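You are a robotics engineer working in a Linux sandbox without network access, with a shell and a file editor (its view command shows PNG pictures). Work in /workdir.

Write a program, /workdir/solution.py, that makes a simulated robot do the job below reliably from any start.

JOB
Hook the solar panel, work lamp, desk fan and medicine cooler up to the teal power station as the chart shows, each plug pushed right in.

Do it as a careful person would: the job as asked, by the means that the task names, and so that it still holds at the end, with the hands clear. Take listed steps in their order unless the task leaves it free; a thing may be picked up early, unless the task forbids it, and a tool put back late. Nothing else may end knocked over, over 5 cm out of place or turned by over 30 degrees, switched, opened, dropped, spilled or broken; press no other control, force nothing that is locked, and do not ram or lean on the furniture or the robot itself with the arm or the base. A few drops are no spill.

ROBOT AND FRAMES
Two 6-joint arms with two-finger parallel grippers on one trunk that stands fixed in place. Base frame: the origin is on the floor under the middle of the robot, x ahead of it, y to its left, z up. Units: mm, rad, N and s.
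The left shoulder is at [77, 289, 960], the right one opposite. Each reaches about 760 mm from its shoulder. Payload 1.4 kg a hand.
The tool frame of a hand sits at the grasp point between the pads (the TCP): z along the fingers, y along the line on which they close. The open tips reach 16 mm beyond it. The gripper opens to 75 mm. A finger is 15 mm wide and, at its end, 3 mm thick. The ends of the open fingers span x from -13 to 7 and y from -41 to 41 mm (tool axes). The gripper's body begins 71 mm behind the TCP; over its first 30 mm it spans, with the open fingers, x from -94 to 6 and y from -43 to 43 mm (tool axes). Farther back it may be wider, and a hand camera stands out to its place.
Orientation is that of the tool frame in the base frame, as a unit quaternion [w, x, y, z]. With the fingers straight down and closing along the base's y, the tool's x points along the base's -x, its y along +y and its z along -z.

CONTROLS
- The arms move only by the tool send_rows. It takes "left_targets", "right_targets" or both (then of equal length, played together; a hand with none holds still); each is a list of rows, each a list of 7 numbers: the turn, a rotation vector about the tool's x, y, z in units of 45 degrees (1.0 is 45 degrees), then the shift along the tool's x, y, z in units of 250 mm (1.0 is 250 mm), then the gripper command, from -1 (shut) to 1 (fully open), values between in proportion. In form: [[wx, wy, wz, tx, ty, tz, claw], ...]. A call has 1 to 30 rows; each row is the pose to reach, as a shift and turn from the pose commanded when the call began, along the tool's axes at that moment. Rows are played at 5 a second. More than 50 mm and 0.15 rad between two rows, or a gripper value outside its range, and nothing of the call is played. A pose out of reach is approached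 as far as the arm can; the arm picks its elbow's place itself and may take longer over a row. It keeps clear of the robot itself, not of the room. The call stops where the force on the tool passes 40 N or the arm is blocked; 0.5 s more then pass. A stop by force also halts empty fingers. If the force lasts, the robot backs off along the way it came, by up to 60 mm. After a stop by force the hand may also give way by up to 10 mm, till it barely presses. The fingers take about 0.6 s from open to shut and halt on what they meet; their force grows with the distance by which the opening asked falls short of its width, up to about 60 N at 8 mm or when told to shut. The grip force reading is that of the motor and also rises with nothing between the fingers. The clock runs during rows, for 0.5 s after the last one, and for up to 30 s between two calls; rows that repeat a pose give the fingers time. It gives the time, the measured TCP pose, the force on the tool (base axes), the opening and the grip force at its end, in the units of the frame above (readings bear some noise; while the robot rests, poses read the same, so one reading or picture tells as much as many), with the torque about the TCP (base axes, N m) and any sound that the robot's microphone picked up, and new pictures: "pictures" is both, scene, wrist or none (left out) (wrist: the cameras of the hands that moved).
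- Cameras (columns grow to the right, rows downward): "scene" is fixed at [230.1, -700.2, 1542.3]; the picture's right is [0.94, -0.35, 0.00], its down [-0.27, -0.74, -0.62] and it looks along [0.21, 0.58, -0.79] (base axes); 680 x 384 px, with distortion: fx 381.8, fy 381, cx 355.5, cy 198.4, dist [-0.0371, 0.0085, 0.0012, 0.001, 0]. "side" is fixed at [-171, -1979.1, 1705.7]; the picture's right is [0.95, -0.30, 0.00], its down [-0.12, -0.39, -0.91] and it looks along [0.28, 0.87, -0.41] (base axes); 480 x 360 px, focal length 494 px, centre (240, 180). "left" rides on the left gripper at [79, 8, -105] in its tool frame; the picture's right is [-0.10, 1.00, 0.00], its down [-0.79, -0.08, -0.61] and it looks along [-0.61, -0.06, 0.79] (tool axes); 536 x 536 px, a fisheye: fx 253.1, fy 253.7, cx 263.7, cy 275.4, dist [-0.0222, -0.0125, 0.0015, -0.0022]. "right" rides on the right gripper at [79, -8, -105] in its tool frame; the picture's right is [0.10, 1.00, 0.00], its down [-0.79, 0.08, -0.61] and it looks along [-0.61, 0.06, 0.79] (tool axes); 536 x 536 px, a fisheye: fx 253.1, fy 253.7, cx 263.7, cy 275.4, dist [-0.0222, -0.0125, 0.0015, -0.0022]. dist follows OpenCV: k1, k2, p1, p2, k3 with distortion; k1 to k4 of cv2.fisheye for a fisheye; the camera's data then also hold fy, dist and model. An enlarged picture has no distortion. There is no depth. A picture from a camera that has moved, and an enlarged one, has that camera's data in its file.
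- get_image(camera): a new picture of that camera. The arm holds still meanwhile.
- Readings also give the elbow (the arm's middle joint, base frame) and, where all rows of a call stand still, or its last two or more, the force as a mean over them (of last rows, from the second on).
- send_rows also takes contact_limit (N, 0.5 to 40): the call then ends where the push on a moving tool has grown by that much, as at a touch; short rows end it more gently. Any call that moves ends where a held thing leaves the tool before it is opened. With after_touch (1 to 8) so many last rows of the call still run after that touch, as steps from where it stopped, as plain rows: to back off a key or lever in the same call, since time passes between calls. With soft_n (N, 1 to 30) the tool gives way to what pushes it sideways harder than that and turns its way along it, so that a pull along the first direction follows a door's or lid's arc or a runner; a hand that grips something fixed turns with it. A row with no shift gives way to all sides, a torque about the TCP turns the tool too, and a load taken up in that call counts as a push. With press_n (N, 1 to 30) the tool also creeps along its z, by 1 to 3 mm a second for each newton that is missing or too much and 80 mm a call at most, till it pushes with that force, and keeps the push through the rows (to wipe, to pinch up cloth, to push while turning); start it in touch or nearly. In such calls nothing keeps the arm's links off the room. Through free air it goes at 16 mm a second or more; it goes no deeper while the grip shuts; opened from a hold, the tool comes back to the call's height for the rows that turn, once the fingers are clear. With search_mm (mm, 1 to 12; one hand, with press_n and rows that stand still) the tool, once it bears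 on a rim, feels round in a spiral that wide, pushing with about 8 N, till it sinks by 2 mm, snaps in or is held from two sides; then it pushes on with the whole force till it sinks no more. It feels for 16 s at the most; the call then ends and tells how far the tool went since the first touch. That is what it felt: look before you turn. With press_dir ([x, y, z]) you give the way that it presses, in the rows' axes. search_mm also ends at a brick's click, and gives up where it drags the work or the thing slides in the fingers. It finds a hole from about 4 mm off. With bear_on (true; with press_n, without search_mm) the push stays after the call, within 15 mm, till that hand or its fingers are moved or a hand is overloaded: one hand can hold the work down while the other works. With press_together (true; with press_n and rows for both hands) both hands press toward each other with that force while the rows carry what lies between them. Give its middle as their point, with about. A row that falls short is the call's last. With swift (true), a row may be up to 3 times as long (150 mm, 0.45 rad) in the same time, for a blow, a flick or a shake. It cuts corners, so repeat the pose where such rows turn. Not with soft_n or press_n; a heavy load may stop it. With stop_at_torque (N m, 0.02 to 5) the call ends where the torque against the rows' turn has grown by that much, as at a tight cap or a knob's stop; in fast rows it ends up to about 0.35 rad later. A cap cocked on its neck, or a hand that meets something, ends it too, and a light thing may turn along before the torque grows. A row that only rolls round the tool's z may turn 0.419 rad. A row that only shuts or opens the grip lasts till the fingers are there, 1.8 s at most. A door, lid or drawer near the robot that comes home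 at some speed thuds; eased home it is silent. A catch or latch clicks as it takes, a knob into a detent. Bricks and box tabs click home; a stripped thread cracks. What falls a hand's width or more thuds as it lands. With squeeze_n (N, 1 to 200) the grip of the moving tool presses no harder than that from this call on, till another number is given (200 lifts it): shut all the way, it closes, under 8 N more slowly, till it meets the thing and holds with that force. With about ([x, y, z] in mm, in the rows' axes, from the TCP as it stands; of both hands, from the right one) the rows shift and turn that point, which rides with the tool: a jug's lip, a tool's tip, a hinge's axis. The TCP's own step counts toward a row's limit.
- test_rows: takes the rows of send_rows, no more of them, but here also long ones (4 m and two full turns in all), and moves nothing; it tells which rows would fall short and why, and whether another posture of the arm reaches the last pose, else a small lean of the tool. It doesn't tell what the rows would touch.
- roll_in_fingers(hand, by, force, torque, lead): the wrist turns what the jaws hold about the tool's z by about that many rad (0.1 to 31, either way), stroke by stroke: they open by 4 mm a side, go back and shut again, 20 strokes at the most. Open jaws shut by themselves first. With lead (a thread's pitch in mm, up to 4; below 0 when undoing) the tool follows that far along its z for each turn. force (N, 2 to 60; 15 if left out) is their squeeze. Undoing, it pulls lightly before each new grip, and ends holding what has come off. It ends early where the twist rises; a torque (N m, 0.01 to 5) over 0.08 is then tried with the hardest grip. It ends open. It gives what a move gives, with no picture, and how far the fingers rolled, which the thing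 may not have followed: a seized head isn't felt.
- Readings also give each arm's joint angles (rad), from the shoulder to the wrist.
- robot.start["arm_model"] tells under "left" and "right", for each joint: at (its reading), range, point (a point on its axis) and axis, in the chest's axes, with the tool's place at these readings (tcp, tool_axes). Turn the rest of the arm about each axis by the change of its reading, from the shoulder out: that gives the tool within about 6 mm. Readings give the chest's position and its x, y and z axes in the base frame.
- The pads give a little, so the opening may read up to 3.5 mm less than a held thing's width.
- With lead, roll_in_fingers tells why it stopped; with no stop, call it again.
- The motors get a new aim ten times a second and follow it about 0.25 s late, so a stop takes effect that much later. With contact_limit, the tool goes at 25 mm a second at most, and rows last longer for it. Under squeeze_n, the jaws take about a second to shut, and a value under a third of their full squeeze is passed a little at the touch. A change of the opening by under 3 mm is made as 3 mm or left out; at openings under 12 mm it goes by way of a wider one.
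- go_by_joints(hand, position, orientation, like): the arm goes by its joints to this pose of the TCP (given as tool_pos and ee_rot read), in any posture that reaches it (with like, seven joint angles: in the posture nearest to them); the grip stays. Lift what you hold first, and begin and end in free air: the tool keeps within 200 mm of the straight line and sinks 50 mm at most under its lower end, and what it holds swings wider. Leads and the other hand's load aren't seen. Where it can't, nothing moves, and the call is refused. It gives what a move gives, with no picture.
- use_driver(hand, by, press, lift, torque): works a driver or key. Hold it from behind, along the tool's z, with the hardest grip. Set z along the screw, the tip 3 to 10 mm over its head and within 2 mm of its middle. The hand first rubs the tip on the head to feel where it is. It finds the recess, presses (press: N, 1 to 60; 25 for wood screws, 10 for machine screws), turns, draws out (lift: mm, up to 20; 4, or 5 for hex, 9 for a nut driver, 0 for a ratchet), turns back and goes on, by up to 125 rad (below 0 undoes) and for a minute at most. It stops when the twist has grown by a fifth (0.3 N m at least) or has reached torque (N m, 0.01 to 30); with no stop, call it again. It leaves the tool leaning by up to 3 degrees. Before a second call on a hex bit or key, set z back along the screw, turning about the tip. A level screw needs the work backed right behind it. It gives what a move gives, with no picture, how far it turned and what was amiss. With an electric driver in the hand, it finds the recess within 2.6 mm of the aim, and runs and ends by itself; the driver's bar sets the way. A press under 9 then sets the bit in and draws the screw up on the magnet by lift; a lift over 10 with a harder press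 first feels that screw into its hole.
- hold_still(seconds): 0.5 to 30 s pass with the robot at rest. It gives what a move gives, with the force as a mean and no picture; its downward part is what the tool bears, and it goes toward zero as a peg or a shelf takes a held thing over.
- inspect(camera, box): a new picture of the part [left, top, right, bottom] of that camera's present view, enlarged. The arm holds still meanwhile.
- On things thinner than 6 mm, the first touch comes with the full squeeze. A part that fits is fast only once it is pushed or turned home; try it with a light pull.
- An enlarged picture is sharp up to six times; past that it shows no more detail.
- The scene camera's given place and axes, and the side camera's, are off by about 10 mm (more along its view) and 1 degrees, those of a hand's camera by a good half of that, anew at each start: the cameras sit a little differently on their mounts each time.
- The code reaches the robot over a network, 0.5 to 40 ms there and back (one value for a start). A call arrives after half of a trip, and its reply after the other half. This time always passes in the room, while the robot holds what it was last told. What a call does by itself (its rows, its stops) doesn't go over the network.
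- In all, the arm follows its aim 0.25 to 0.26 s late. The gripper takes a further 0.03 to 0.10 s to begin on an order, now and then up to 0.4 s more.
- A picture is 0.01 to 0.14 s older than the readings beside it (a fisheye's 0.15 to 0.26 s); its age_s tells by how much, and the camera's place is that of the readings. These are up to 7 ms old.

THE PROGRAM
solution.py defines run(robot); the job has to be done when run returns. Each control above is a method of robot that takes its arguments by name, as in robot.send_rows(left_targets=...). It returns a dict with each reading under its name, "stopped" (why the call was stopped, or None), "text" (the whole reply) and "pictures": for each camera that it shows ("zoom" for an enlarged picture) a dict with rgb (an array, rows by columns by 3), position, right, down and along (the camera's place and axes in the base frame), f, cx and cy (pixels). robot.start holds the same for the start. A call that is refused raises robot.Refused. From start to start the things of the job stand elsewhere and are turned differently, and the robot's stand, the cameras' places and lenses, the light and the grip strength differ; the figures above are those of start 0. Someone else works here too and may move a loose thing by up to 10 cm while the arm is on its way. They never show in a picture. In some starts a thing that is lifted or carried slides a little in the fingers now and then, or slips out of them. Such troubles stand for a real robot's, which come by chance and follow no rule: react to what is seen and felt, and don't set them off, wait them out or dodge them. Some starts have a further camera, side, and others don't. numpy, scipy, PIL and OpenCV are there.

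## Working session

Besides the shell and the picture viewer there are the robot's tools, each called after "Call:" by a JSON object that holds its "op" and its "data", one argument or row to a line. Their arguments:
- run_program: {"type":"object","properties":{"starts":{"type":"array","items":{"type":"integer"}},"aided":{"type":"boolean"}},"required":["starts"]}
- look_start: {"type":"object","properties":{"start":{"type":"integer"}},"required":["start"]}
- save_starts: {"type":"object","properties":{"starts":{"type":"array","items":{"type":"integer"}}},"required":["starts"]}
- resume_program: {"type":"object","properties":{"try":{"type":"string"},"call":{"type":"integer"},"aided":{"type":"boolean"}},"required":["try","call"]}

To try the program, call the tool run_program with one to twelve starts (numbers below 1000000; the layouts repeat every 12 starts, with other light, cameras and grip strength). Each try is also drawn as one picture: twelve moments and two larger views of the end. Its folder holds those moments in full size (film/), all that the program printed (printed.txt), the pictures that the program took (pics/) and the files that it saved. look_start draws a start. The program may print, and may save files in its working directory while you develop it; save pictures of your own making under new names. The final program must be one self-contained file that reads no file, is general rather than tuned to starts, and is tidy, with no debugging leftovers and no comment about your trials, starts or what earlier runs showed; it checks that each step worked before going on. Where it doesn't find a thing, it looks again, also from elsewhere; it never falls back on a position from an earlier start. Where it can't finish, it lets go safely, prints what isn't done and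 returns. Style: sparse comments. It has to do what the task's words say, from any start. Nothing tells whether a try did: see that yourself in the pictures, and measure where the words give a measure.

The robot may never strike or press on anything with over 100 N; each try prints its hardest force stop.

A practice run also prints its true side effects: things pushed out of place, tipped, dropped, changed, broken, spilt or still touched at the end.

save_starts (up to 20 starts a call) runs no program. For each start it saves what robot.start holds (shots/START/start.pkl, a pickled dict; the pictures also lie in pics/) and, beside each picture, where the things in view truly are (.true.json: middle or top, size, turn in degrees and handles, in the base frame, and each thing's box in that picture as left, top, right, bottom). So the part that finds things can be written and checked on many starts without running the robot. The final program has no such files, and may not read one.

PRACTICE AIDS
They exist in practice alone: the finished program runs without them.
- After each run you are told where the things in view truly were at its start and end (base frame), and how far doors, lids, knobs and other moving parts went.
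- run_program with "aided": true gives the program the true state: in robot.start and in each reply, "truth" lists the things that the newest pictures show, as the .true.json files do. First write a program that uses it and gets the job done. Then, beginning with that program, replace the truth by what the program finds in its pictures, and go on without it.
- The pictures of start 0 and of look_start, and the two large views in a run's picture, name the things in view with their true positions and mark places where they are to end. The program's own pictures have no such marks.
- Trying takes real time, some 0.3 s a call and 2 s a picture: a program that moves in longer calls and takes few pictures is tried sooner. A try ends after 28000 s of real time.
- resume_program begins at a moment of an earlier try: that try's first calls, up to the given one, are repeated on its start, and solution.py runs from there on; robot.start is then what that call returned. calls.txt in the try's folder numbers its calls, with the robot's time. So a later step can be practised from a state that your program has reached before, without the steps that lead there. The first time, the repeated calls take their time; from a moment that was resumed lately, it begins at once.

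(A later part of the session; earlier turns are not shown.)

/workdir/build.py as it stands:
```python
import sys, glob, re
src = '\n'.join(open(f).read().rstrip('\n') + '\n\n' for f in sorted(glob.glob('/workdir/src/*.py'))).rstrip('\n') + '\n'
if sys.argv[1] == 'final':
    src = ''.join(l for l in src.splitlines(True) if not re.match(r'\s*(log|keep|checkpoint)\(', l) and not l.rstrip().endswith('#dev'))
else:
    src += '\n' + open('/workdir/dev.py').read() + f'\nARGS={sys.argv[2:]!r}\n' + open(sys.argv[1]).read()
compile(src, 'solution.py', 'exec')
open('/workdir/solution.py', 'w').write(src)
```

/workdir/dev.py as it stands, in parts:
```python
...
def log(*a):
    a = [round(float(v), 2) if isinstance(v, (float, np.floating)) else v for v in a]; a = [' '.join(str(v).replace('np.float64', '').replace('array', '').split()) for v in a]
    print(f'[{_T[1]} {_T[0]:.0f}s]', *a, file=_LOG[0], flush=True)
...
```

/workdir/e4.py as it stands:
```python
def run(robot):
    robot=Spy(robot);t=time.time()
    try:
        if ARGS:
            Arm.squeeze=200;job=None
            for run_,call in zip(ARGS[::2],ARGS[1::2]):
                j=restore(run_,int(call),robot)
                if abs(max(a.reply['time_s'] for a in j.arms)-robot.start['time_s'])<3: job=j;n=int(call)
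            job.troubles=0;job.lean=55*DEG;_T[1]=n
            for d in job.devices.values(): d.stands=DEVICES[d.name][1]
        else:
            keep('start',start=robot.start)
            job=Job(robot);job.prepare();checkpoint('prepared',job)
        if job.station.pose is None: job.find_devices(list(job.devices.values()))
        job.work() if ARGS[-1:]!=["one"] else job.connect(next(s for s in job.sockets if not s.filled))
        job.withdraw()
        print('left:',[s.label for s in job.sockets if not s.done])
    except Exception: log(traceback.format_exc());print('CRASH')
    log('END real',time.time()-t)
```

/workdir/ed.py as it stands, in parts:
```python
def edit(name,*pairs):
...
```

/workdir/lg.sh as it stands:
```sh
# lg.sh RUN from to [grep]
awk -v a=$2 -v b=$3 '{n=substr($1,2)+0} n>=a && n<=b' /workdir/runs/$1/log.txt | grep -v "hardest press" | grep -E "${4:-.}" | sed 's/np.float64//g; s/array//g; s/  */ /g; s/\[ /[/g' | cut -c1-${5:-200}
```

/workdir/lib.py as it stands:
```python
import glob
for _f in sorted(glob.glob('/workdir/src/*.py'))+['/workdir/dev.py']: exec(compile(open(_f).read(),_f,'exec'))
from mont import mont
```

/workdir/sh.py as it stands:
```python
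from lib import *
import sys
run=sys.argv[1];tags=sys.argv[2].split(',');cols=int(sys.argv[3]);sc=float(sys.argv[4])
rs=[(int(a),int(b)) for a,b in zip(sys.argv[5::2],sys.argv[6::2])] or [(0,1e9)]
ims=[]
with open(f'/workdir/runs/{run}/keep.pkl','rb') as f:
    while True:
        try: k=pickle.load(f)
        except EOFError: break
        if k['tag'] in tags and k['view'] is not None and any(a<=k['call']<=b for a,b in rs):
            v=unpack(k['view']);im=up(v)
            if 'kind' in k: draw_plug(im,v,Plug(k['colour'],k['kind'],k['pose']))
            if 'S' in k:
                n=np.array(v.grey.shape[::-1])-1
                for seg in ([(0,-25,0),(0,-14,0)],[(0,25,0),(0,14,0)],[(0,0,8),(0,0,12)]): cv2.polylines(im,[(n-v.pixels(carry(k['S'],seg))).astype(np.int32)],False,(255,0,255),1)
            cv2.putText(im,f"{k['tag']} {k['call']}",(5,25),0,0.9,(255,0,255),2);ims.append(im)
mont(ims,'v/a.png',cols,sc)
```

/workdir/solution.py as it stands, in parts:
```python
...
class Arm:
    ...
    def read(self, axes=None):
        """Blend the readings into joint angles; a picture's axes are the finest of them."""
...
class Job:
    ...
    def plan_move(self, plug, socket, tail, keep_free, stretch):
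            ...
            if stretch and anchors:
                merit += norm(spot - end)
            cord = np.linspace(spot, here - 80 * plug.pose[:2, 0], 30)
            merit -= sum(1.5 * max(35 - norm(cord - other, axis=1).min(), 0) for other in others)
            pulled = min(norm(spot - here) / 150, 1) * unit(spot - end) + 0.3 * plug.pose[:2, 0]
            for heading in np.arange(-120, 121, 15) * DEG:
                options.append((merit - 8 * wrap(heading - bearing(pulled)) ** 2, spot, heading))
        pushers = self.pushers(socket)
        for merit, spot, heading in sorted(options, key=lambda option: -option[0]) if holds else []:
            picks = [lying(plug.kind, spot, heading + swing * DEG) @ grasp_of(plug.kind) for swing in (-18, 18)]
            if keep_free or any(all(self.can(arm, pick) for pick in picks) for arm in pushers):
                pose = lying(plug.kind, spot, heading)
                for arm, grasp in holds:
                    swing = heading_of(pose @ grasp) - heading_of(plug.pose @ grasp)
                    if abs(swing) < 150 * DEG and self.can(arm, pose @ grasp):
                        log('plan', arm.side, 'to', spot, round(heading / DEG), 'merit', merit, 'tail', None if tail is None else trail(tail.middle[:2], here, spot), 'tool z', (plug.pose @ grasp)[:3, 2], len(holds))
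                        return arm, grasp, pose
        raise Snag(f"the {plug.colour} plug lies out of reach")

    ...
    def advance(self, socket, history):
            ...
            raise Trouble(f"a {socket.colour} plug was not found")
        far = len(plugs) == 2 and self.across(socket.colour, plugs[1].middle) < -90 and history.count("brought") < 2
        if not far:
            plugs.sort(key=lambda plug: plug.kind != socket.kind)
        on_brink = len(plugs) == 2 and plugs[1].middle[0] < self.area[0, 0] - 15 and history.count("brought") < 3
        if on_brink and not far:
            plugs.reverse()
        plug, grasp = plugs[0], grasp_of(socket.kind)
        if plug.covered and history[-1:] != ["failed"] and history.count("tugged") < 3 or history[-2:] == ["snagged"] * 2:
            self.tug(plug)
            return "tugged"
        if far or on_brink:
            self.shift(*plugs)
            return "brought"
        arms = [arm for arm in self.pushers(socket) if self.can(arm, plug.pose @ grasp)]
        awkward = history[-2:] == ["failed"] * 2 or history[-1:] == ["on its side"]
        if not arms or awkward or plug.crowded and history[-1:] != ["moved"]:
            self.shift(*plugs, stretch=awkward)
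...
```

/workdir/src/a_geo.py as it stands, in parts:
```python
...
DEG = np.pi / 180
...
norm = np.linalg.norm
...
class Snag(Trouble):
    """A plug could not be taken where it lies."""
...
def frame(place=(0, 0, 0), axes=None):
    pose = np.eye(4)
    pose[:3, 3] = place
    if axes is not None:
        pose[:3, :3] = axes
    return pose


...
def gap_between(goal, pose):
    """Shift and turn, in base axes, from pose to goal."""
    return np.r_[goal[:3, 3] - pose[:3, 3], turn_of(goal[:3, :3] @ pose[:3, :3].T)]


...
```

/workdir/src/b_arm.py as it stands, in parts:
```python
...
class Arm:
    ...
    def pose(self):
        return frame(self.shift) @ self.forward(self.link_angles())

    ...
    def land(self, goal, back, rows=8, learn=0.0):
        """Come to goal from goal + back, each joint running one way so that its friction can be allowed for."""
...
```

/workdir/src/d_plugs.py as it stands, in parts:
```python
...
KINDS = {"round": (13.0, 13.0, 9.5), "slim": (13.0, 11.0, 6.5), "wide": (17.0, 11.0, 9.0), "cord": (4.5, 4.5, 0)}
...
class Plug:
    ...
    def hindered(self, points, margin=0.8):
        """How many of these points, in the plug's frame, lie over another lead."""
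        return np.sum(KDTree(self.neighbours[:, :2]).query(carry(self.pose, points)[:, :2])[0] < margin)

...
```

```bash
cd /workdir && bash lg.sh 038_start51 100 520 "examine|down|TROUBLE|MOVE|plan|TUG|INSERT|cord|grip" 170 | head -90; python3 sh.py 038_start51 plug 6 0.5 100 490
```

```text
[100 192s] examine yellow [392. 352.] 0.95 -> [391.1 353.17 748.5 ] 81 0.92 [('round', (1.02))] 
[100 192s] INSERT SOLAR OUT left
[108 208s] down [1.13 0.26 0.13] [-0.05 -0.11 -0.08]
[111 214s] grip 11.5 [-1.08 1.63 1.47]
[135 262s] regrip [5.05 0.29] [6.5 2.19 2.28] 11.8
[162 312s] examine yellow [352. -54.] 1.0 -> [352.15 -53.62 748.54] -80 1.0 [('round', (1.0))] crowded 
[162 312s] MOVE yellow round 
[162 312s] plan right to [396. -50.87] -90 merit 39.05 tail None tool z [0. -0. -1.] 19
[165 322s] down [0.57 3.19 7.47] [0.1 -0.46 0.13]
[165 322s] TROUBLE something is in the way beside the yellow lead
[181 355s] examine yellow [352. -54.] 1.0 -> [352.57 -53.59 748.52] -80 0.99 [('round', (1.0))] crowded 
[181 355s] MOVE yellow round 
[181 355s] plan right to [396. -50.87] -90 merit 39.05 tail None tool z [0. -0.01 -1. ] 19
[184 365s] down [2.87 1.87 7.72] [-0.56 -0.29 -0.35]
[184 365s] TROUBLE something is in the way beside the yellow lead
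[198 395s] examine yellow [352. -52.] 0.99 -> [352.64 -53.47 748.56] -80 1.0 [('round', (1.0))] crowded 
[202 408s] down [1.09 -0.89 -0.38] [0.11 -0.02 0.08]
[203 410s] cord [374.15 46.76] left 3.4
[203 410s] TUG [374.1 46.35] ((17.292896270751953), (41.99731660138214), (27.133473759975374))
[217 439s] examine yellow [372. -22.] 1.0 -> [371.89 -21.31 748.56] -100 0.99 [('round', (0.97))] crowded 
[217 439s] MOVE yellow round 
[217 439s] plan right to [408. -65.43] -90 merit 30.98 tail None tool z [0. 0. -1.] 18
[220 449s] down [0.11 0.88 8.17] [0.06 -0.04 -0.22]
[220 449s] TROUBLE something is in the way beside the yellow lead
[236 480s] examine yellow [372. -22.] 1.0 -> [371.53 -20.95 748.51] -100 1.0 [('round', (0.98))] crowded 
[236 480s] MOVE yellow round 
[236 480s] plan right to [408. -65.43] -90 merit 30.51 tail None tool z [0. 0. -1.] 18
[239 490s] down [-0.47 1.23 7.79] [0.34 -0.07 -0.15]
[239 490s] TROUBLE something is in the way beside the yellow lead
[253 519s] examine yellow [372. -22.] 1.0 -> [372.17 -21.47 748.53] -99 0.99 [('round', (0.98))] crowded 
[253 519s] TROUBLE the yellow cord lies out of reach
[267 547s] examine yellow [372. -22.] 1.0 -> [371.84 -21.04 748.54] -99 0.99 [('round', (0.98))] crowded 
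[267 547s] MOVE yellow round 
[267 547s] plan left to [408. 7.4] -90 merit 31.07 tail None tool z [0. 0. -1.] 18
[271 561s] down [1.27 3.96 7.22] [-0.38 -0.45 0.09]
[271 561s] TROUBLE something is in the way beside the yellow lead
[284 589s] examine yellow [372. -22.] 1.0 -> [372.91 -22.27 748.53] -98 0.99 [('round', (1.0))] crowded 
[284 589s] MOVE yellow round 
[284 589s] plan left to [408. 7.4] -90 merit 31.56 tail None tool z [0. 0. -1.] 17
[288 603s] down [-1.05 3.34 7.13] [-0.28 -0.51 0.3 ]
[288 603s] TROUBLE something is in the way beside the yellow lead
[303 632s] examine yellow [372. -22.] 0.98 -> [373.04 -22.09 748.54] -98 1.0 [('round', (1.0))] crowded 
[303 632s] TROUBLE the yellow cord lies out of reach
[315 658s] examine yellow [372. -22.] 1.0 -> [372.9 -21.86 748.55] -98 0.98 [('round', (1.0))] crowded 
[315 658s] MOVE yellow round 
[315 658s] plan left to [408. 7.4] -90 merit 31.51 tail None tool z [-0. -0. -1.] 17
[319 673s] down [1.09 3.1 6.98] [-0.39 -0.39 -0.21]
[319 673s] TROUBLE something is in the way beside the yellow lead
[334 702s] examine yellow [374. -22.] 1.0 -> [373.16 -22.24 748.55] -97 1.0 [('round', (1.0))] crowded 
[334 702s] MOVE yellow round 
[334 702s] plan left to [408. 7.4] -90 merit 31.29 tail None tool z [0. 0. -1.] 17
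[339 719s] down [-0.82 2.86 7.05] [-0.07 -0.23 0.32]
[339 719s] TROUBLE something is in the way beside the yellow lead
[352 746s] examine yellow [372. -22.] 1.0 -> [373.07 -22.21 748.54] -97 0.98 [('round', (1.0))] crowded 
[352 746s] TROUBLE the yellow cord lies out of reach
[366 774s] examine red [356. 332.] 1.0 -> [356.84 333.24 748.52] 87 0.96 [('round', (1.01))] 
[369 781s] examine red [358. -14.] 1.0 -> [358.64 -12.53 748.5 ] -107 0.97 [('round', (1.03))] crowded 
[369 781s] MOVE red round 
[369 781s] plan right to [360. -487.87] -105 merit 22.3 tail [358.57 -89.87] tool z [0. 0.01 -1. ] 18
[372 794s] down [0.34 1.16 7.82] [0.16 -0.21 -0.22]
[372 794s] TROUBLE something is in the way beside the red lead
[389 826s] examine red [356. 332.] 1.0 -> [356.62 333.23 748.51] 87 1.0 [('round', (1.01))] 
[392 833s] examine red [358. -12.] 1.0 -> [358.45 -11.85 748.53] -107 1.0 [('round', (1.03))] crowded 
[392 833s] MOVE red round 
[392 833s] plan right to [384. -473.3] -90 merit 22.54 tail [368.41 -75.61] tool z [-0.2 0.06 -0.98] 18
[396 849s] down [-0.59 2.05 7.19] [0.19 -0.34 -0.36]
[396 849s] TROUBLE something is in the way beside the red lead
[411 879s] examine red [356. 332.] 1.0 -> [356.85 333.2 748.53] 87 0.96 [('round', (1.02))] 
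[414 886s] examine red [358. -14.] 1.0 -> [358.71 -12.09 748.52] -107 0.98 [('round', (1.03))] crowded 
[418 898s] down [1.1 -0.73 -0.75] [-0.29 0.35 0.32]
[419 900s] cord [366.24 157.29] left 2.5
[419 900s] TUG [365.7 158.75] ((27.956253051757812), (29.80627148985993), (95.45462890752215))
[434 932s] examine red [376. 52.] 1.0 -> [375.66 53.24 748.54] -93 1.0 [('round', (1.01))] crowded 
[436 936s] examine red [362. 368.] 0.99 -> [360.53 365.45 748.55] 65 0.96 [('round', (1.01))] 
[436 936s] MOVE red round 
[436 936s] plan right to [384. -444.17] -90 merit 38.47 tail [373.66 -46.3 ] tool z [-0. -0. -1.] 17
[442 954s] down [-0.43 0.42 7.09] [-0.01 -0.04 -0.09]
[442 954s] TROUBLE something is in the way beside the red lead
[459 988s] examine red [376. 52.] 1.0 -> [375.74 53.19 748.55] -93 1.0 [('round', (1.01))] crowded 
[461 992s] examine red [362. 368.] 0.98 -> [360.56 365.77 748.57] 65 0.97 [('round', (1.01))] 
[461 992s] MOVE red round 
[461 992s] plan right to [384. -444.17] -90 merit 39.14 tail [373.69 -46.3 ] tool z [-0. -0. -1.] 17
[465 1005s] down [0.14 1.11 7.34] [-0.01 -0.16 -0.13]
[465 1005s] TROUBLE something is in the way beside the red lead
[480 1038s] examine red [376. 52.] 1.0 -> [375.57 53.45 748.53] -93 1.0 [('round', (1.01))] crowded 
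[482 1042s] examine red [360. 366.] 0.99 -> [360.68 365.55 748.56] 65 0.96 [('round', (1.01))] 
[485 1049s] down [2.2 -0.94 -0.58] [-0. 0.02 0.23]
[486 1051s] cord [371.28 218.86] left 3.1
[486 1051s] TUG [369.44 218.81] ((28.934894561767578), (22.28731166613099), (97.48474618470698))
[501 1081s] examine red [390. 138.] 1.0 -> [390.57 138.78 748.51] -98 1.0 [('round', (1.02))] 
```

View /workdir/v/a.png

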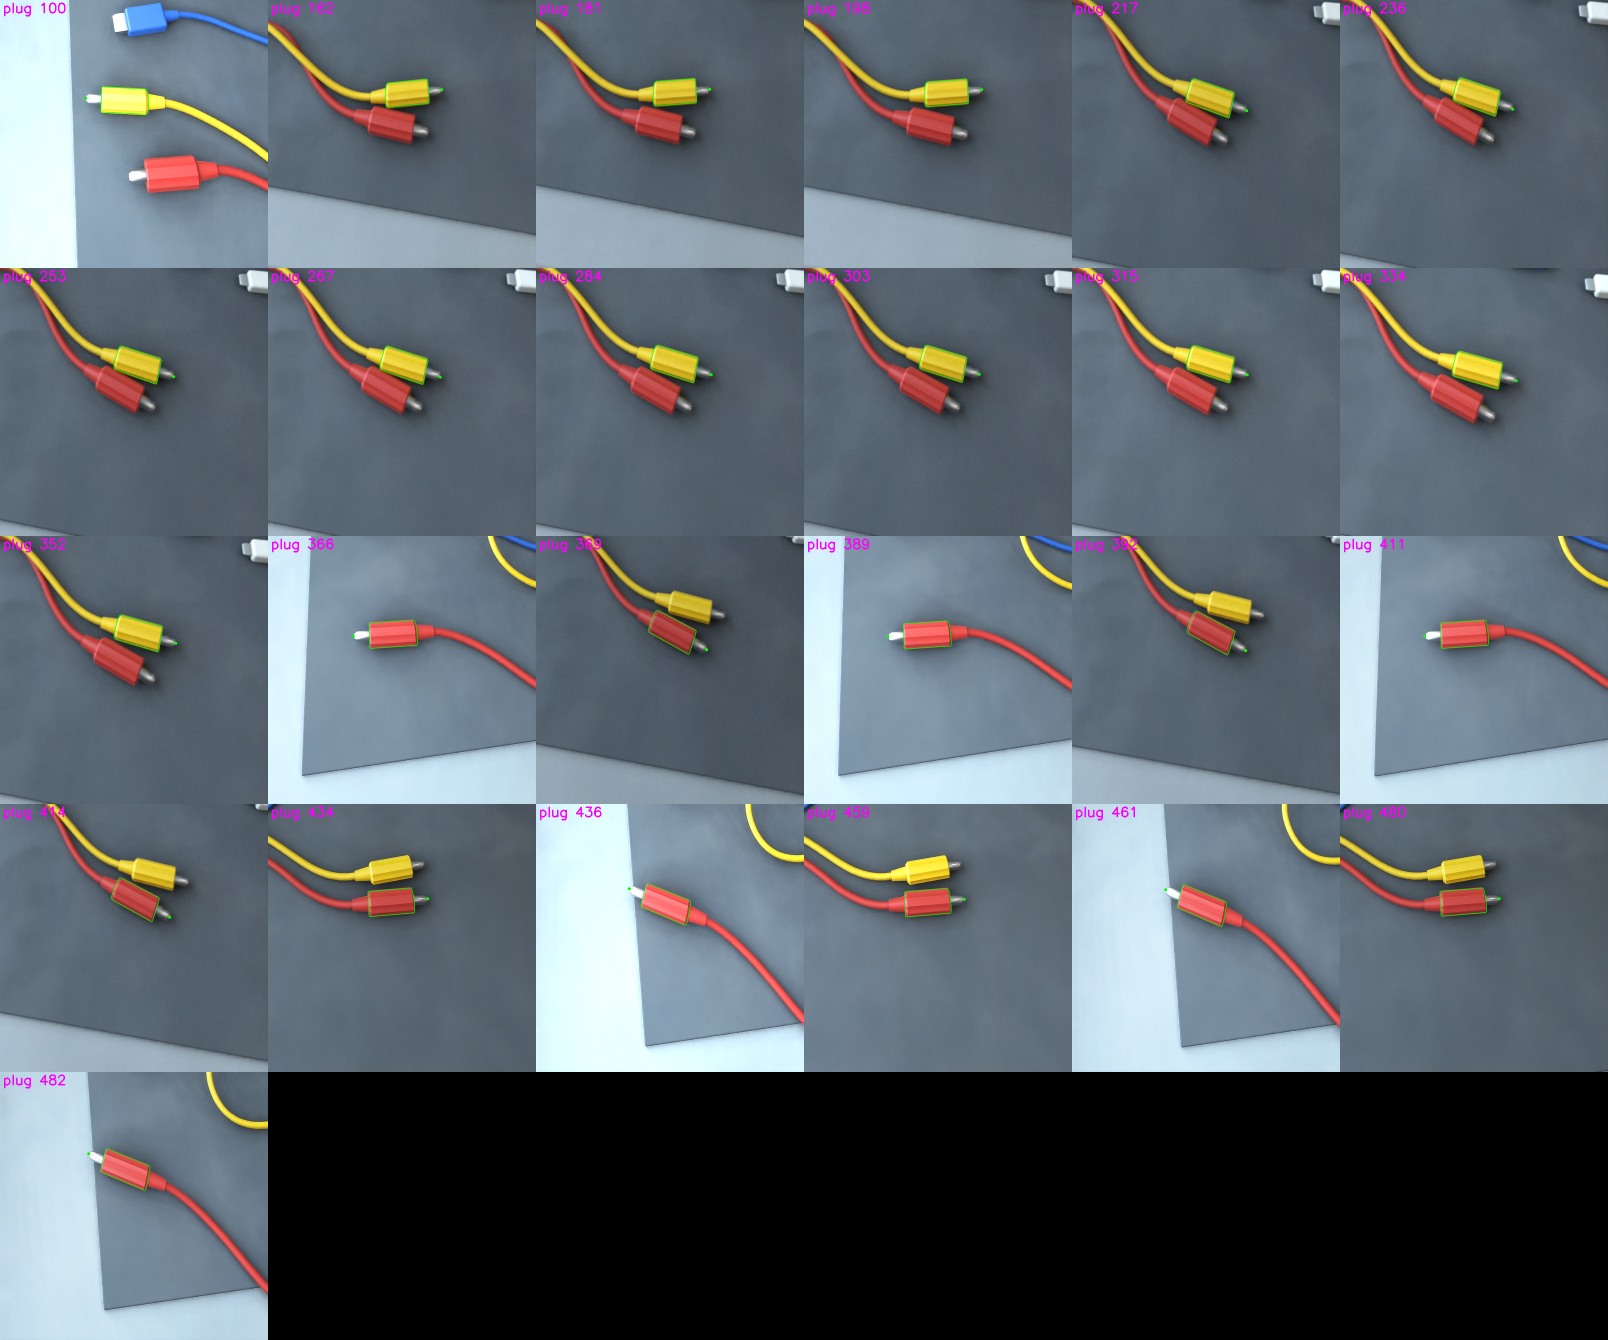

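```bash
cd /workdir && cat ed.py && python3 - <<'E'
from ed import edit
edit('d',('''    @property
    def crowded(self):
        beside = np.arange(KINDS[self.kind][0] / 2 + 4, 21)
        return self.hindered([(x, y, 0) for x in range(-22, -5, 2) for y in np.r_[beside, -beside]]) > 5
''','''    def beside(self, side):
        ys = side * np.arange(KINDS[self.kind][0] / 2 + 4, 21)
        return self.hindered([(x, y, 0) for x in range(-22, -5, 2) for y in ys])

    @property
    def crowded(self):
        return self.beside(1) + self.beside(-1) > 5
'''))
edit('f',('''        for learn in (0.9, 0.6, 0.6):
            arm.land(frame([0, 0, 18]) @ goal, (0, 0, 20), 6, learn)
            if norm(arm.pose[:3, 3] - goal[:3, 3] - [0, 0, 18]) < 2.5:
                break
        arm.land(goal, (0, 0, 20), 6)
        log('down', plug.pose[:3, :3].T @ (arm.pose - goal)[:3, 3], gap_between(arm.pose, goal)[3:] / DEG)
        if arm.pose[2, 3] > goal[2, 3] + 5:
            raise Snag(f"something is in the way beside the {plug.colour} lead")
''','''        free_side = np.sign(plug.beside(-1) - plug.beside(1)) * plug.pose[:3, 1]
        for aside in (0, 3.5, 6):  # a finger that comes down close to the plug wedges its neighbour away
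            target = frame(aside * free_side) @ goal
            for learn in (0.9, 0.6, 0.6):
                arm.land(frame([0, 0, 18]) @ target, (0, 0, 20), 6, learn)
                if norm(arm.pose[:3, 3] - target[:3, 3] - [0, 0, 18]) < 2.5:
                    break
            arm.land(target, (0, 0, 20), 6)
            log('down', aside, plug.pose[:3, :3].T @ (arm.pose - goal)[:3, 3], gap_between(arm.pose, goal)[3:] / DEG)
            if arm.pose[2, 3] < goal[2, 3] + 5:
                return
        raise Snag(f"something is in the way beside the {plug.colour} lead")
'''))
edit('e',("picture[i - 14:i + 15,","picture[max(i - 14, 0):i + 15,"))
E
grep -n CHECKPOINT runs/038_start51/log.txt | head -24; bash lg.sh 038_start52 0 900 "CHECK|down|TROUBLE|MOVE|TUG|INSERT|cord|grip |SQUARE|crowded" 140 | head -50
```

```text
def edit(name,*pairs):
    import glob
    p=glob.glob(f'/workdir/src/{name}_*.py')[0] if len(name)==1 else '/workdir/'+name;s=open(p).read()
    for pr in pairs:
        if len(pr)==3:
            a=s.index(pr[0]);b=s.index(pr[1],a) if pr[1] else len(s);s=s[:a]+pr[2]+s[b:]
        else:
            assert pr[0] in s,pr[0]
            s=s.replace(*pr)
    open(p,'w').write(s)
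3:[51 72s] CHECKPOINT prepared
9:[62 102s] CHECKPOINT SOLAR OUT
16:[86 160s] CHECKPOINT SOLAR OUT
60:[151 290s] CHECKPOINT SOLAR IN
66:[167 326s] CHECKPOINT SOLAR IN
72:[186 369s] CHECKPOINT SOLAR IN
77:[206 417s] CHECKPOINT SOLAR IN
83:[222 452s] CHECKPOINT SOLAR IN
89:[241 493s] CHECKPOINT SOLAR IN
92:[253 519s] CHECKPOINT SOLAR IN
98:[273 565s] CHECKPOINT SOLAR IN
104:[290 607s] CHECKPOINT SOLAR IN
107:[303 632s] CHECKPOINT SOLAR IN
113:[321 676s] CHECKPOINT SOLAR IN
119:[341 722s] CHECKPOINT SOLAR IN
122:[352 746s] CHECKPOINT 12 V IN
130:[374 798s] CHECKPOINT 12 V IN
137:[398 852s] CHECKPOINT 12 V IN
143:[422 908s] CHECKPOINT 12 V IN
150:[444 957s] CHECKPOINT 12 V IN
157:[467 1009s] CHECKPOINT 12 V IN
163:[489 1058s] CHECKPOINT 12 V IN
170:[513 1141s] CHECKPOINT 12 V IN
177:[536 1193s] CHECKPOINT 12 V IN
[51 71s] CHECKPOINT prepared
[62 101s] CHECKPOINT SOLAR OUT
[77 130s] examine yellow [406. 30.] 1.0 -> [405.66 31.54 748.56] 85 1.0 [('round', (1.01))] crowded 
[77 130s] MOVE yellow round 
[80 139s] down [1.95 -0.86 -0.48] [0.13 0.17 0.24]
[81 141s] grip 11.9 [1.35 2.06 -0.77]
[85 152s] CHECKPOINT SOLAR OUT
[96 175s] examine yellow [370. -38.] 0.99 -> [369.47 -39.12 748.5 ] -72 1.0 [('round', (1.03))] crowded 
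[99 182s] INSERT SOLAR OUT left
[106 196s] down [0.58 1.19 0.11] [0.06 -0.25 0.02]
[109 202s] grip 11.9 [-3.27 0.58 -0.62]
[129 239s] CHECKPOINT SOLAR IN
[140 260s] examine yellow [370. -38.] 0.99 -> [369.61 -39.08 748.5 ] -72 1.0 [('round', (1.02))] crowded 
[140 260s] MOVE yellow round 
[145 276s] down [-1.84 0.39 -1.42] [0.29 0.24 -0.07]
[146 278s] grip 11.9 [-0.76 1.6 -1.31]
[150 287s] CHECKPOINT SOLAR IN
[162 311s] INSERT SOLAR IN left
[170 326s] down [-0.48 0.57 -0.53] [0.17 -0.09 -0. ]
[173 333s] grip 11.5 [0.66 0.86 1.28]
[192 368s] CHECKPOINT 12 V IN
[207 397s] examine red [346. -6.] 1.0 -> [346.08 -7.15 748.51] -106 0.99 [('round', (1.03))] crowded 
[207 397s] MOVE red round 
[210 406s] down [0.98 1.42 1.1 ] [0.26 -0.17 -0.25]
[211 407s] grip 0.0 [2.88 -1.07 3.01]
[211 407s] TROUBLE the fingers did not close on the red plug alone
[213 411s] CHECKPOINT 12 V IN
[231 446s] examine red [346. -6.] 1.0 -> [345.8 -7.07 748.52] -105 1.0 [('round', (1.03))] crowded 
[231 446s] MOVE red round 
[234 454s] down [1.27 1.11 -0.71] [-0.25 0.34 -0.32]
[235 456s] grip 9.8 [0.02 -1.42 -0.38]
[235 456s] TROUBLE the fingers did not close on the red plug alone
[237 460s] CHECKPOINT 12 V IN
[258 508s] down [1.58 0.2 0.57] [-0.11 -0.07 0.09]
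[259 510s] cord [355.76 27.31] left 3.1
[259 510s] TUG [355.31 28.43] ((23.271875381469727), (-34.21548823841232), (36.459571645962434))
[262 516s] CHECKPOINT 12 V IN
[276 544s] MOVE red round 
[280 556s] down [0.42 0.76 -0.76] [-0.21 0.32 0.13]
[281 557s] grip 11.5 [0.51 -0.55 -0.73]
[286 570s] CHECKPOINT 12 V IN
[301 600s] INSERT 12 V IN right
[310 621s] down [1.05 -0.19 -0.48] [0.09 0.01 0.04]
[313 627s] grip 11.9 [-1.49 -0.44 0.61]
[335 669s] CHECKPOINT 12 V OUT
[348 696s] INSERT 12 V OUT right
[356 714s] down [0.75 1.79 0.81] [-0.07 0.08 0.31]
[359 720s] grip 11.9 [-4.34 -1.46 0.37]
[376 753s] CHECKPOINT LAMP 5 V
[390 780s] MOVE white slim 
```

```bash
cd /workdir && grep -n "free_side" src/f_job.py && grep -n "def beside" src/d_plugs.py && python3 build.py e4.py 038_start51 151 038_start51 206 one && python3 sh.py 038_start52 plug 4 0.7 200 280
```

```text
284:        free_side = np.sign(plug.beside(-1) - plug.beside(1)) * plug.pose[:3, 1]
286:            target = frame(aside * free_side) @ goal
58:    def beside(self, side):
```

View /workdir/v/a.png

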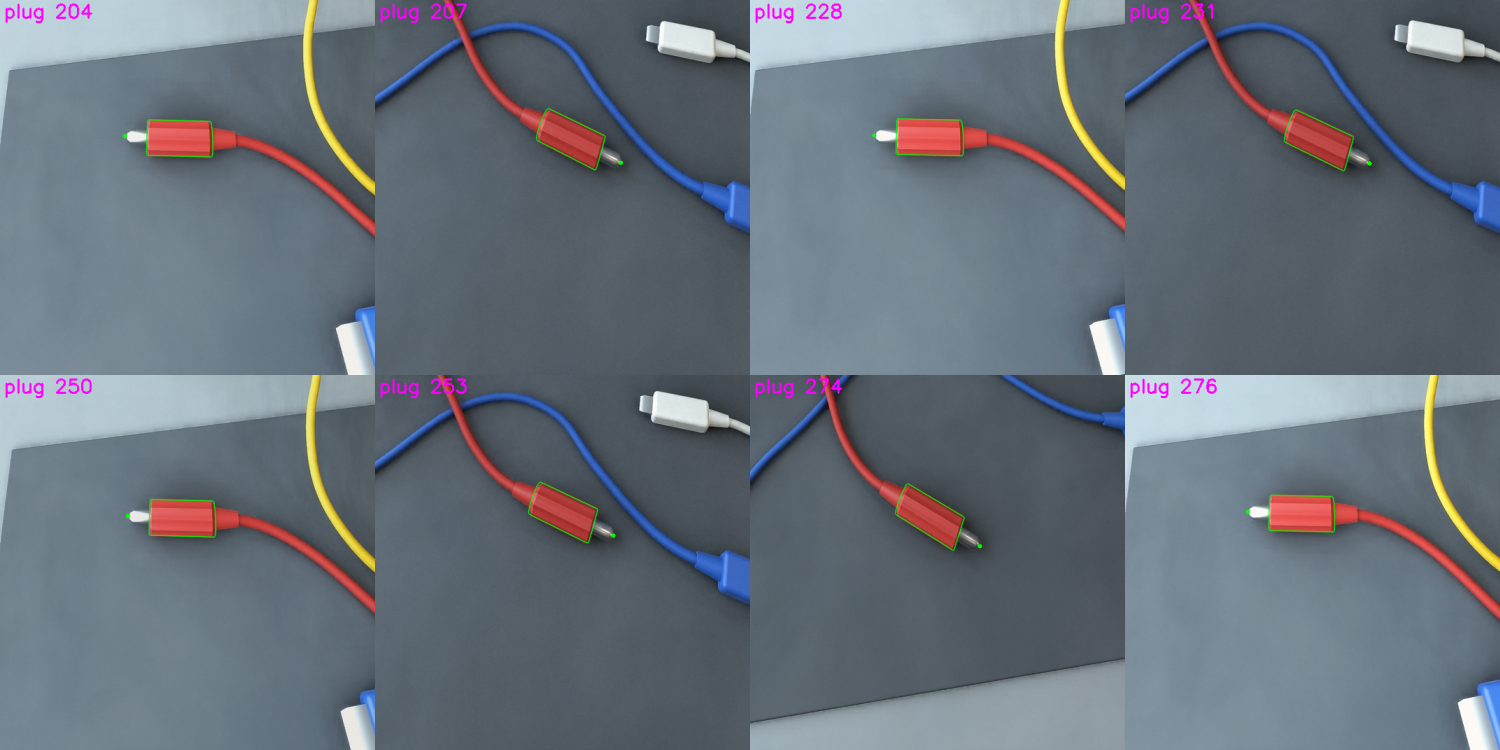

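Call:
{"op": "resume_program", "data": {
  "try": "038_start51",
  "call": 206
}}

```text
start 51: the program ran to its end; ended at 562 s after 66 calls; force stops 0; side effects: none; picture: runs/039_start51/film.png
truly, at the start (base frame, mm): yellow lead middle [377.0, -285.0, 744.0]; yellow round plug middle [402.0, -98.0, 748.0], turned -7.0 degrees; yellow round plug middle [353.0, -473.0, 748.0], turned 172.0 degrees; white lead middle [444.0, -301.0, 744.0]; white slim plug middle [438.0, -114.0, 747.0], turned 2.0 degrees; white wide plug middle [449.0, -490.0, 747.0], turned -178.0 degrees; blue lead middle [446.0, 141.0, 744.0]; blue wide plug middle [439.0, 330.0, 747.0], turned 2.0 degrees; blue slim plug middle [452.0, -47.0, 747.0], turned -178.0 degrees; red lead middle [350.0, 143.0, 744.0]; red round plug middle [359.0, 332.0, 748.0], turned -3.0 degrees; red round plug middle [341.0, -46.0, 748.0], turned 177.0 degrees; work lamp middle [570.0, 103.0, 814.0], turned -90.0 degrees; desk fan middle [579.0, -260.0, 827.0], turned -89.0 degrees; teal power station middle [599.0, -74.0, 819.0], turned -95.0 degrees; solar panel middle [610.0, 250.0, 883.0], turned -95.0 degrees
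truly, at the end (base frame, mm): yellow lead middle [429.0, 149.0, 761.0]; yellow round plug middle [506.0, 228.0, 780.0], turned -94.0 degrees; yellow round plug middle [527.0, 8.0, 780.0], turned -95.0 degrees; white lead middle [444.0, -301.0, 744.0]; white slim plug middle [438.0, -114.0, 747.0], turned 2.0 degrees; white wide plug middle [449.0, -490.0, 747.0], turned -178.0 degrees; blue lead middle [446.0, 141.0, 744.0]; blue wide plug middle [439.0, 330.0, 747.0], turned 2.0 degrees; blue slim plug middle [452.0, -47.0, 747.0], turned -178.0 degrees; red lead middle [369.0, 157.0, 744.0]; red round plug middle [359.0, 332.0, 748.0], turned -3.0 degrees; red round plug middle [364.0, -12.0, 748.0], turned 164.0 degrees; gauze box middle [410.0, -635.0, 759.0], turned 3.0 degrees; medicine cooler middle [603.0, -412.0, 804.0], turned -96.0 degrees; desk fan middle [579.0, -260.0, 827.0], turned -89.0 degrees; penlight box middle [405.0, -715.0, 757.0], turned 1.0 degrees
left: ['12 V IN', '12 V OUT', 'LAMP 5 V', 'USB 1', 'FAN 5 V', 'USB 2']
```

```bash
cd /workdir && bash lg.sh 039_start51 0 900 "down|TROUBLE|MOVE|TUG|INSERT|grip |SQUARE|crowded" 150
```

```text
[217 440s] examine yellow [372. -22.] 1.0 -> [371.78 -21.35 748.53] -100 0.99 [('round', (0.97))] crowded 
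[217 440s] MOVE yellow round 
[220 450s] down 0 [0.28 1.03 8.39] [0.18 -0.1 -0.3 ]
[222 455s] down 3.5 [-1.62 6.28 6.88] [0.56 -0.38 -0.19]
[224 459s] down 6 [1.38 6.31 3.26] [-0.09 -0.08 -0.41]
[225 461s] grip 10.9 [6.19 -1.91 3.16]
[241 495s] INSERT SOLAR IN left
[249 514s] down 0 [-0.39 -0.35 -1.7 ] [-0.25 -0.03 0.03]
[252 521s] grip 11.5 [-1.45 1.5 -1.39]
```

Call:
{"op": "resume_program", "data": {
  "try": "038_start51",
  "call": 151
}}

```text
start 51: the program ran to its end; ended at 428 s after 63 calls; force stops 0; side effects: none; picture: runs/040_start51/film.png
truly, at the start (base frame, mm): yellow lead middle [377.0, -285.0, 744.0]; yellow round plug middle [402.0, -98.0, 748.0], turned -7.0 degrees; yellow round plug middle [353.0, -473.0, 748.0], turned 172.0 degrees; white lead middle [444.0, -301.0, 744.0]; white slim plug middle [438.0, -114.0, 747.0], turned 2.0 degrees; white wide plug middle [449.0, -490.0, 747.0], turned -178.0 degrees; blue lead middle [446.0, 141.0, 744.0]; blue wide plug middle [439.0, 330.0, 747.0], turned 2.0 degrees; blue slim plug middle [452.0, -47.0, 747.0], turned -178.0 degrees; red lead middle [350.0, 143.0, 744.0]; red round plug middle [359.0, 332.0, 748.0], turned -3.0 degrees; red round plug middle [341.0, -46.0, 748.0], turned 177.0 degrees; work lamp middle [570.0, 103.0, 814.0], turned -90.0 degrees; desk fan middle [579.0, -260.0, 827.0], turned -89.0 degrees; teal power station middle [599.0, -74.0, 819.0], turned -95.0 degrees; solar panel middle [610.0, 250.0, 883.0], turned -95.0 degrees
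truly, at the end (base frame, mm): yellow lead middle [430.0, 150.0, 761.0]; yellow round plug middle [506.0, 228.0, 780.0], turned -94.0 degrees; yellow round plug middle [527.0, 8.0, 780.0], turned -95.0 degrees; white lead middle [444.0, -301.0, 744.0]; white slim plug middle [438.0, -114.0, 747.0], turned 2.0 degrees; white wide plug middle [449.0, -490.0, 747.0], turned -178.0 degrees; blue lead middle [446.0, 141.0, 744.0]; blue wide plug middle [439.0, 330.0, 747.0], turned 2.0 degrees; blue slim plug middle [452.0, -47.0, 747.0], turned -178.0 degrees; red lead middle [350.0, 143.0, 744.0]; red round plug middle [359.0, 332.0, 748.0], turned -3.0 degrees; red round plug middle [340.0, -46.0, 748.0], turned 176.0 degrees; gauze box middle [410.0, -635.0, 759.0], turned 3.0 degrees; medicine cooler middle [603.0, -412.0, 804.0], turned -96.0 degrees; desk fan middle [579.0, -260.0, 827.0], turned -89.0 degrees; penlight box middle [405.0, -715.0, 757.0], turned 1.0 degrees
left: ['12 V IN', '12 V OUT', 'LAMP 5 V', 'USB 1', 'FAN 5 V', 'USB 2']
```

```bash
cd /workdir && bash lg.sh 040_start51 0 900 "down|TROUBLE|MOVE|TUG|INSERT|grip |SQUARE" 150; ls shots | head -30 | tr '\n' ' '; python3 build.py final && python3 -m pyflakes solution.py 2>&1 | head; awk 'length>120{print FILENAME": "FNR": "length}' solution.py; wc -l solution.py; grep -n "#" solution.py | grep -v -- "-----" | cut -c1-170
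```

```text
[162 312s] MOVE yellow round 
[165 323s] down 0 [0.07 3.54 7.51] [0.52 -0.59 0.05]
[167 327s] down 3.5 [-0.04 5.35 3.28] [0.11 -0.2 0.35]
[168 329s] grip 11.5 [4.88 0.75 1.62]
[184 364s] INSERT SOLAR IN left
[192 383s] down 0 [-1.01 0.25 -1.2 ] [-0.04 -0.05 0.46]
[195 390s] grip 11.5 [-0.31 1.04 0.31]
0 1 10 11 12 13 14 15 16 17 18 19 2 3 4 5 6 7 8 9 
python3.13: No module named pyflakes
solution.py: 1605: 122
1669 solution.py
194:SAG = np.array([0.03, 0.03, 0.03, 0.28, 0.33, 0.3]) * DEG  # per N m
196:STIFFNESS = np.array([80, 80, 80, 10, 10, 10.0])  # N m per rad
197:FRICTION = np.array([4, 12, 10, 8, 8, 6.5]) / 1000  # rad by which a moving joint trails its command
198:ELBOW = 0.7  # an arm that is stretched farther than this moves unsteadily
199:FOLDED = 148  # nearer than this, the wrist meets the shoulder
236:        self.held = None  # a held plug's pose in the hand
474:MAT_Z = 742.0  # the calibration ties the frame to the mat at this height
476:# The left hand's round of looks (x, y, z, heading, tilt); the right hand's is its mirror image.
563:        self.x = np.zeros(30 + 6 * len(shots))  # per arm: joints, mount, shift; per picture: the joints' play
679:BODY = 28.0  # a plug's frame is at the front of its body, x toward the tip
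680:# Per kind: width, height and length of the tip.
724:        self.neighbours = np.zeros((0, 3))  # points on other leads nearby
764:            if hand is not None:  # the top mirrors what lies ahead, so only the last edge of the colour counts there
857:SOCKET_Z = MAT_Z + 35.5  # a socket's frame is at its mouth, x into the device
860:# Per device: the colour of its front, the push that it safely stands by its own weight,
861:# and boxes round it (front, back, right, left, top) in its frame.
870:# The chart, in the order of work: label, device, place along its front, kind of plug, lead.
978:        self.filled, self.done, self.face = False, False, None  # a plug is in it; it has snapped home
1046:TILT = 48 * DEG  # the hand's body clears a device's front, and its camera the mat
1051:SPAN = 398.0  # between a lead's plugs when one begins to drag the other
1054:ROCKING = np.array([(0, 0), (2.5, 0), (2.5, 0), (0.5, 1.2), (0.5, -1.2), (-1.5, 0), (0, 0), (0, 0)])  # nose down, left
1318:        for aside in (0, 3.5, 6):  # a finger that comes down close to the plug wedges its neighbour away
1333:        if flatten:  # the cord may hold one end up: fingers that slide down its sides press the plug flat
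1337:        for roll in (0, 0, 20, -20):  # gripping anew squares a plug that its cord has tipped
1371:        self.lean = -self.lean  # the cord's twist lets it tip one way only
1511:            elif arm.held is not None:  # back the way it came, so that the cord does not kink
```

```bash
cd /workdir && cat > lint.py <<'E'
import ast,re,collections
s=open('solution.py').read();t=ast.parse(s)
loads=collections.Counter()
for n in ast.walk(t):
    if isinstance(n,ast.Name) and isinstance(n.ctx,ast.Load): loads[n.id]+=1
    if isinstance(n,ast.Attribute) and isinstance(n.ctx,ast.Load): loads['.'+n.attr]+=1
for n in t.body:
    if isinstance(n,(ast.Import,ast.ImportFrom)):
        for a in n.names:
            if not loads[a.asname or a.name]: print('import',a.name)
    if isinstance(n,ast.Assign):
        for x in ast.walk(n.targets[0]):
            if isinstance(x,ast.Name) and not loads[x.id]: print('const',x.id)
    if isinstance(n,(ast.FunctionDef,ast.ClassDef)) and not loads[n.name]: print('def',n.name)
    if isinstance(n,ast.ClassDef):
        for m in n.body:
            if isinstance(m,ast.FunctionDef) and not m.name.startswith('__') and not loads['.'+m.name]: print('method',n.name,m.name)
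for n in ast.walk(t):
    if isinstance(n,ast.Attribute) and isinstance(n.ctx,ast.Store) and not loads['.'+n.attr]: print('attr',n.attr,n.lineno)
    if isinstance(n,ast.FunctionDef):
        l={x.id for x in ast.walk(n) if isinstance(x,ast.Name) and isinstance(x.ctx,ast.Load)}
        st={x.id for x in ast.walk(n) if isinstance(x,ast.Name) and isinstance(x.ctx,ast.Store)}|{a.arg for a in n.args.args}
        for v in st-l-{'_','self'}: print('local',n.name,v)
import builtins
known=set(dir(builtins))|{x.id for x in ast.walk(t) if isinstance(x,ast.Name) and isinstance(x.ctx,ast.Store)}|{x.arg for x in ast.walk(t) if isinstance(x,ast.arg)}|{x.name for x in ast.walk(t) if isinstance(x,(ast.FunctionDef,ast.ClassDef,ast.ExceptHandler))}|{x.asname or x.name for x in ast.walk(t) if isinstance(x,ast.alias)}
print('undefined',[k for k in loads if k[0]!='.' and loads[k] and k not in known])
for i,l in enumerate(s.split('\n'),1):
    if len(l)>120 or re.search(r'dbg|\blog\(|\bkeep\(|open\(|pickle',l.replace('np.log(','')): print(i,l)
E
python3 - <<'E'
from ed import edit
edit('b',('''    @property
    def force(self):
        return np.array(self.reply.get(self.side + "_mean force", self.reply[self.side + "_ft_force"]))

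''',''))
open('dev.py','a').write('Arm.force = property(lambda s: np.array(s.reply.get(s.side + "_mean force", s.reply[s.side + "_ft_force"])))\n')
edit('f',('''        if plug.covered and history[-1:] != ["failed"] and history.count("tugged") < 3 or history[-2:] == ["snagged"] * 2:
''','''        buried = plug.covered and history[-1:] != ["failed"] and history.count("tugged") < 3
        if buried or history[-2:] == ["snagged"] * 2:
'''),
('for merit, spot, heading in sorted(options','for _, spot, heading in sorted(options'),
("'merit', merit, ",""))
E
python3 build.py final && python3 lint.py
```

```text
undefined []
```

```bash
cd /workdir && cp -r src old/src041 && cp solution.py old/final041.py
```

```text
(no output)
```

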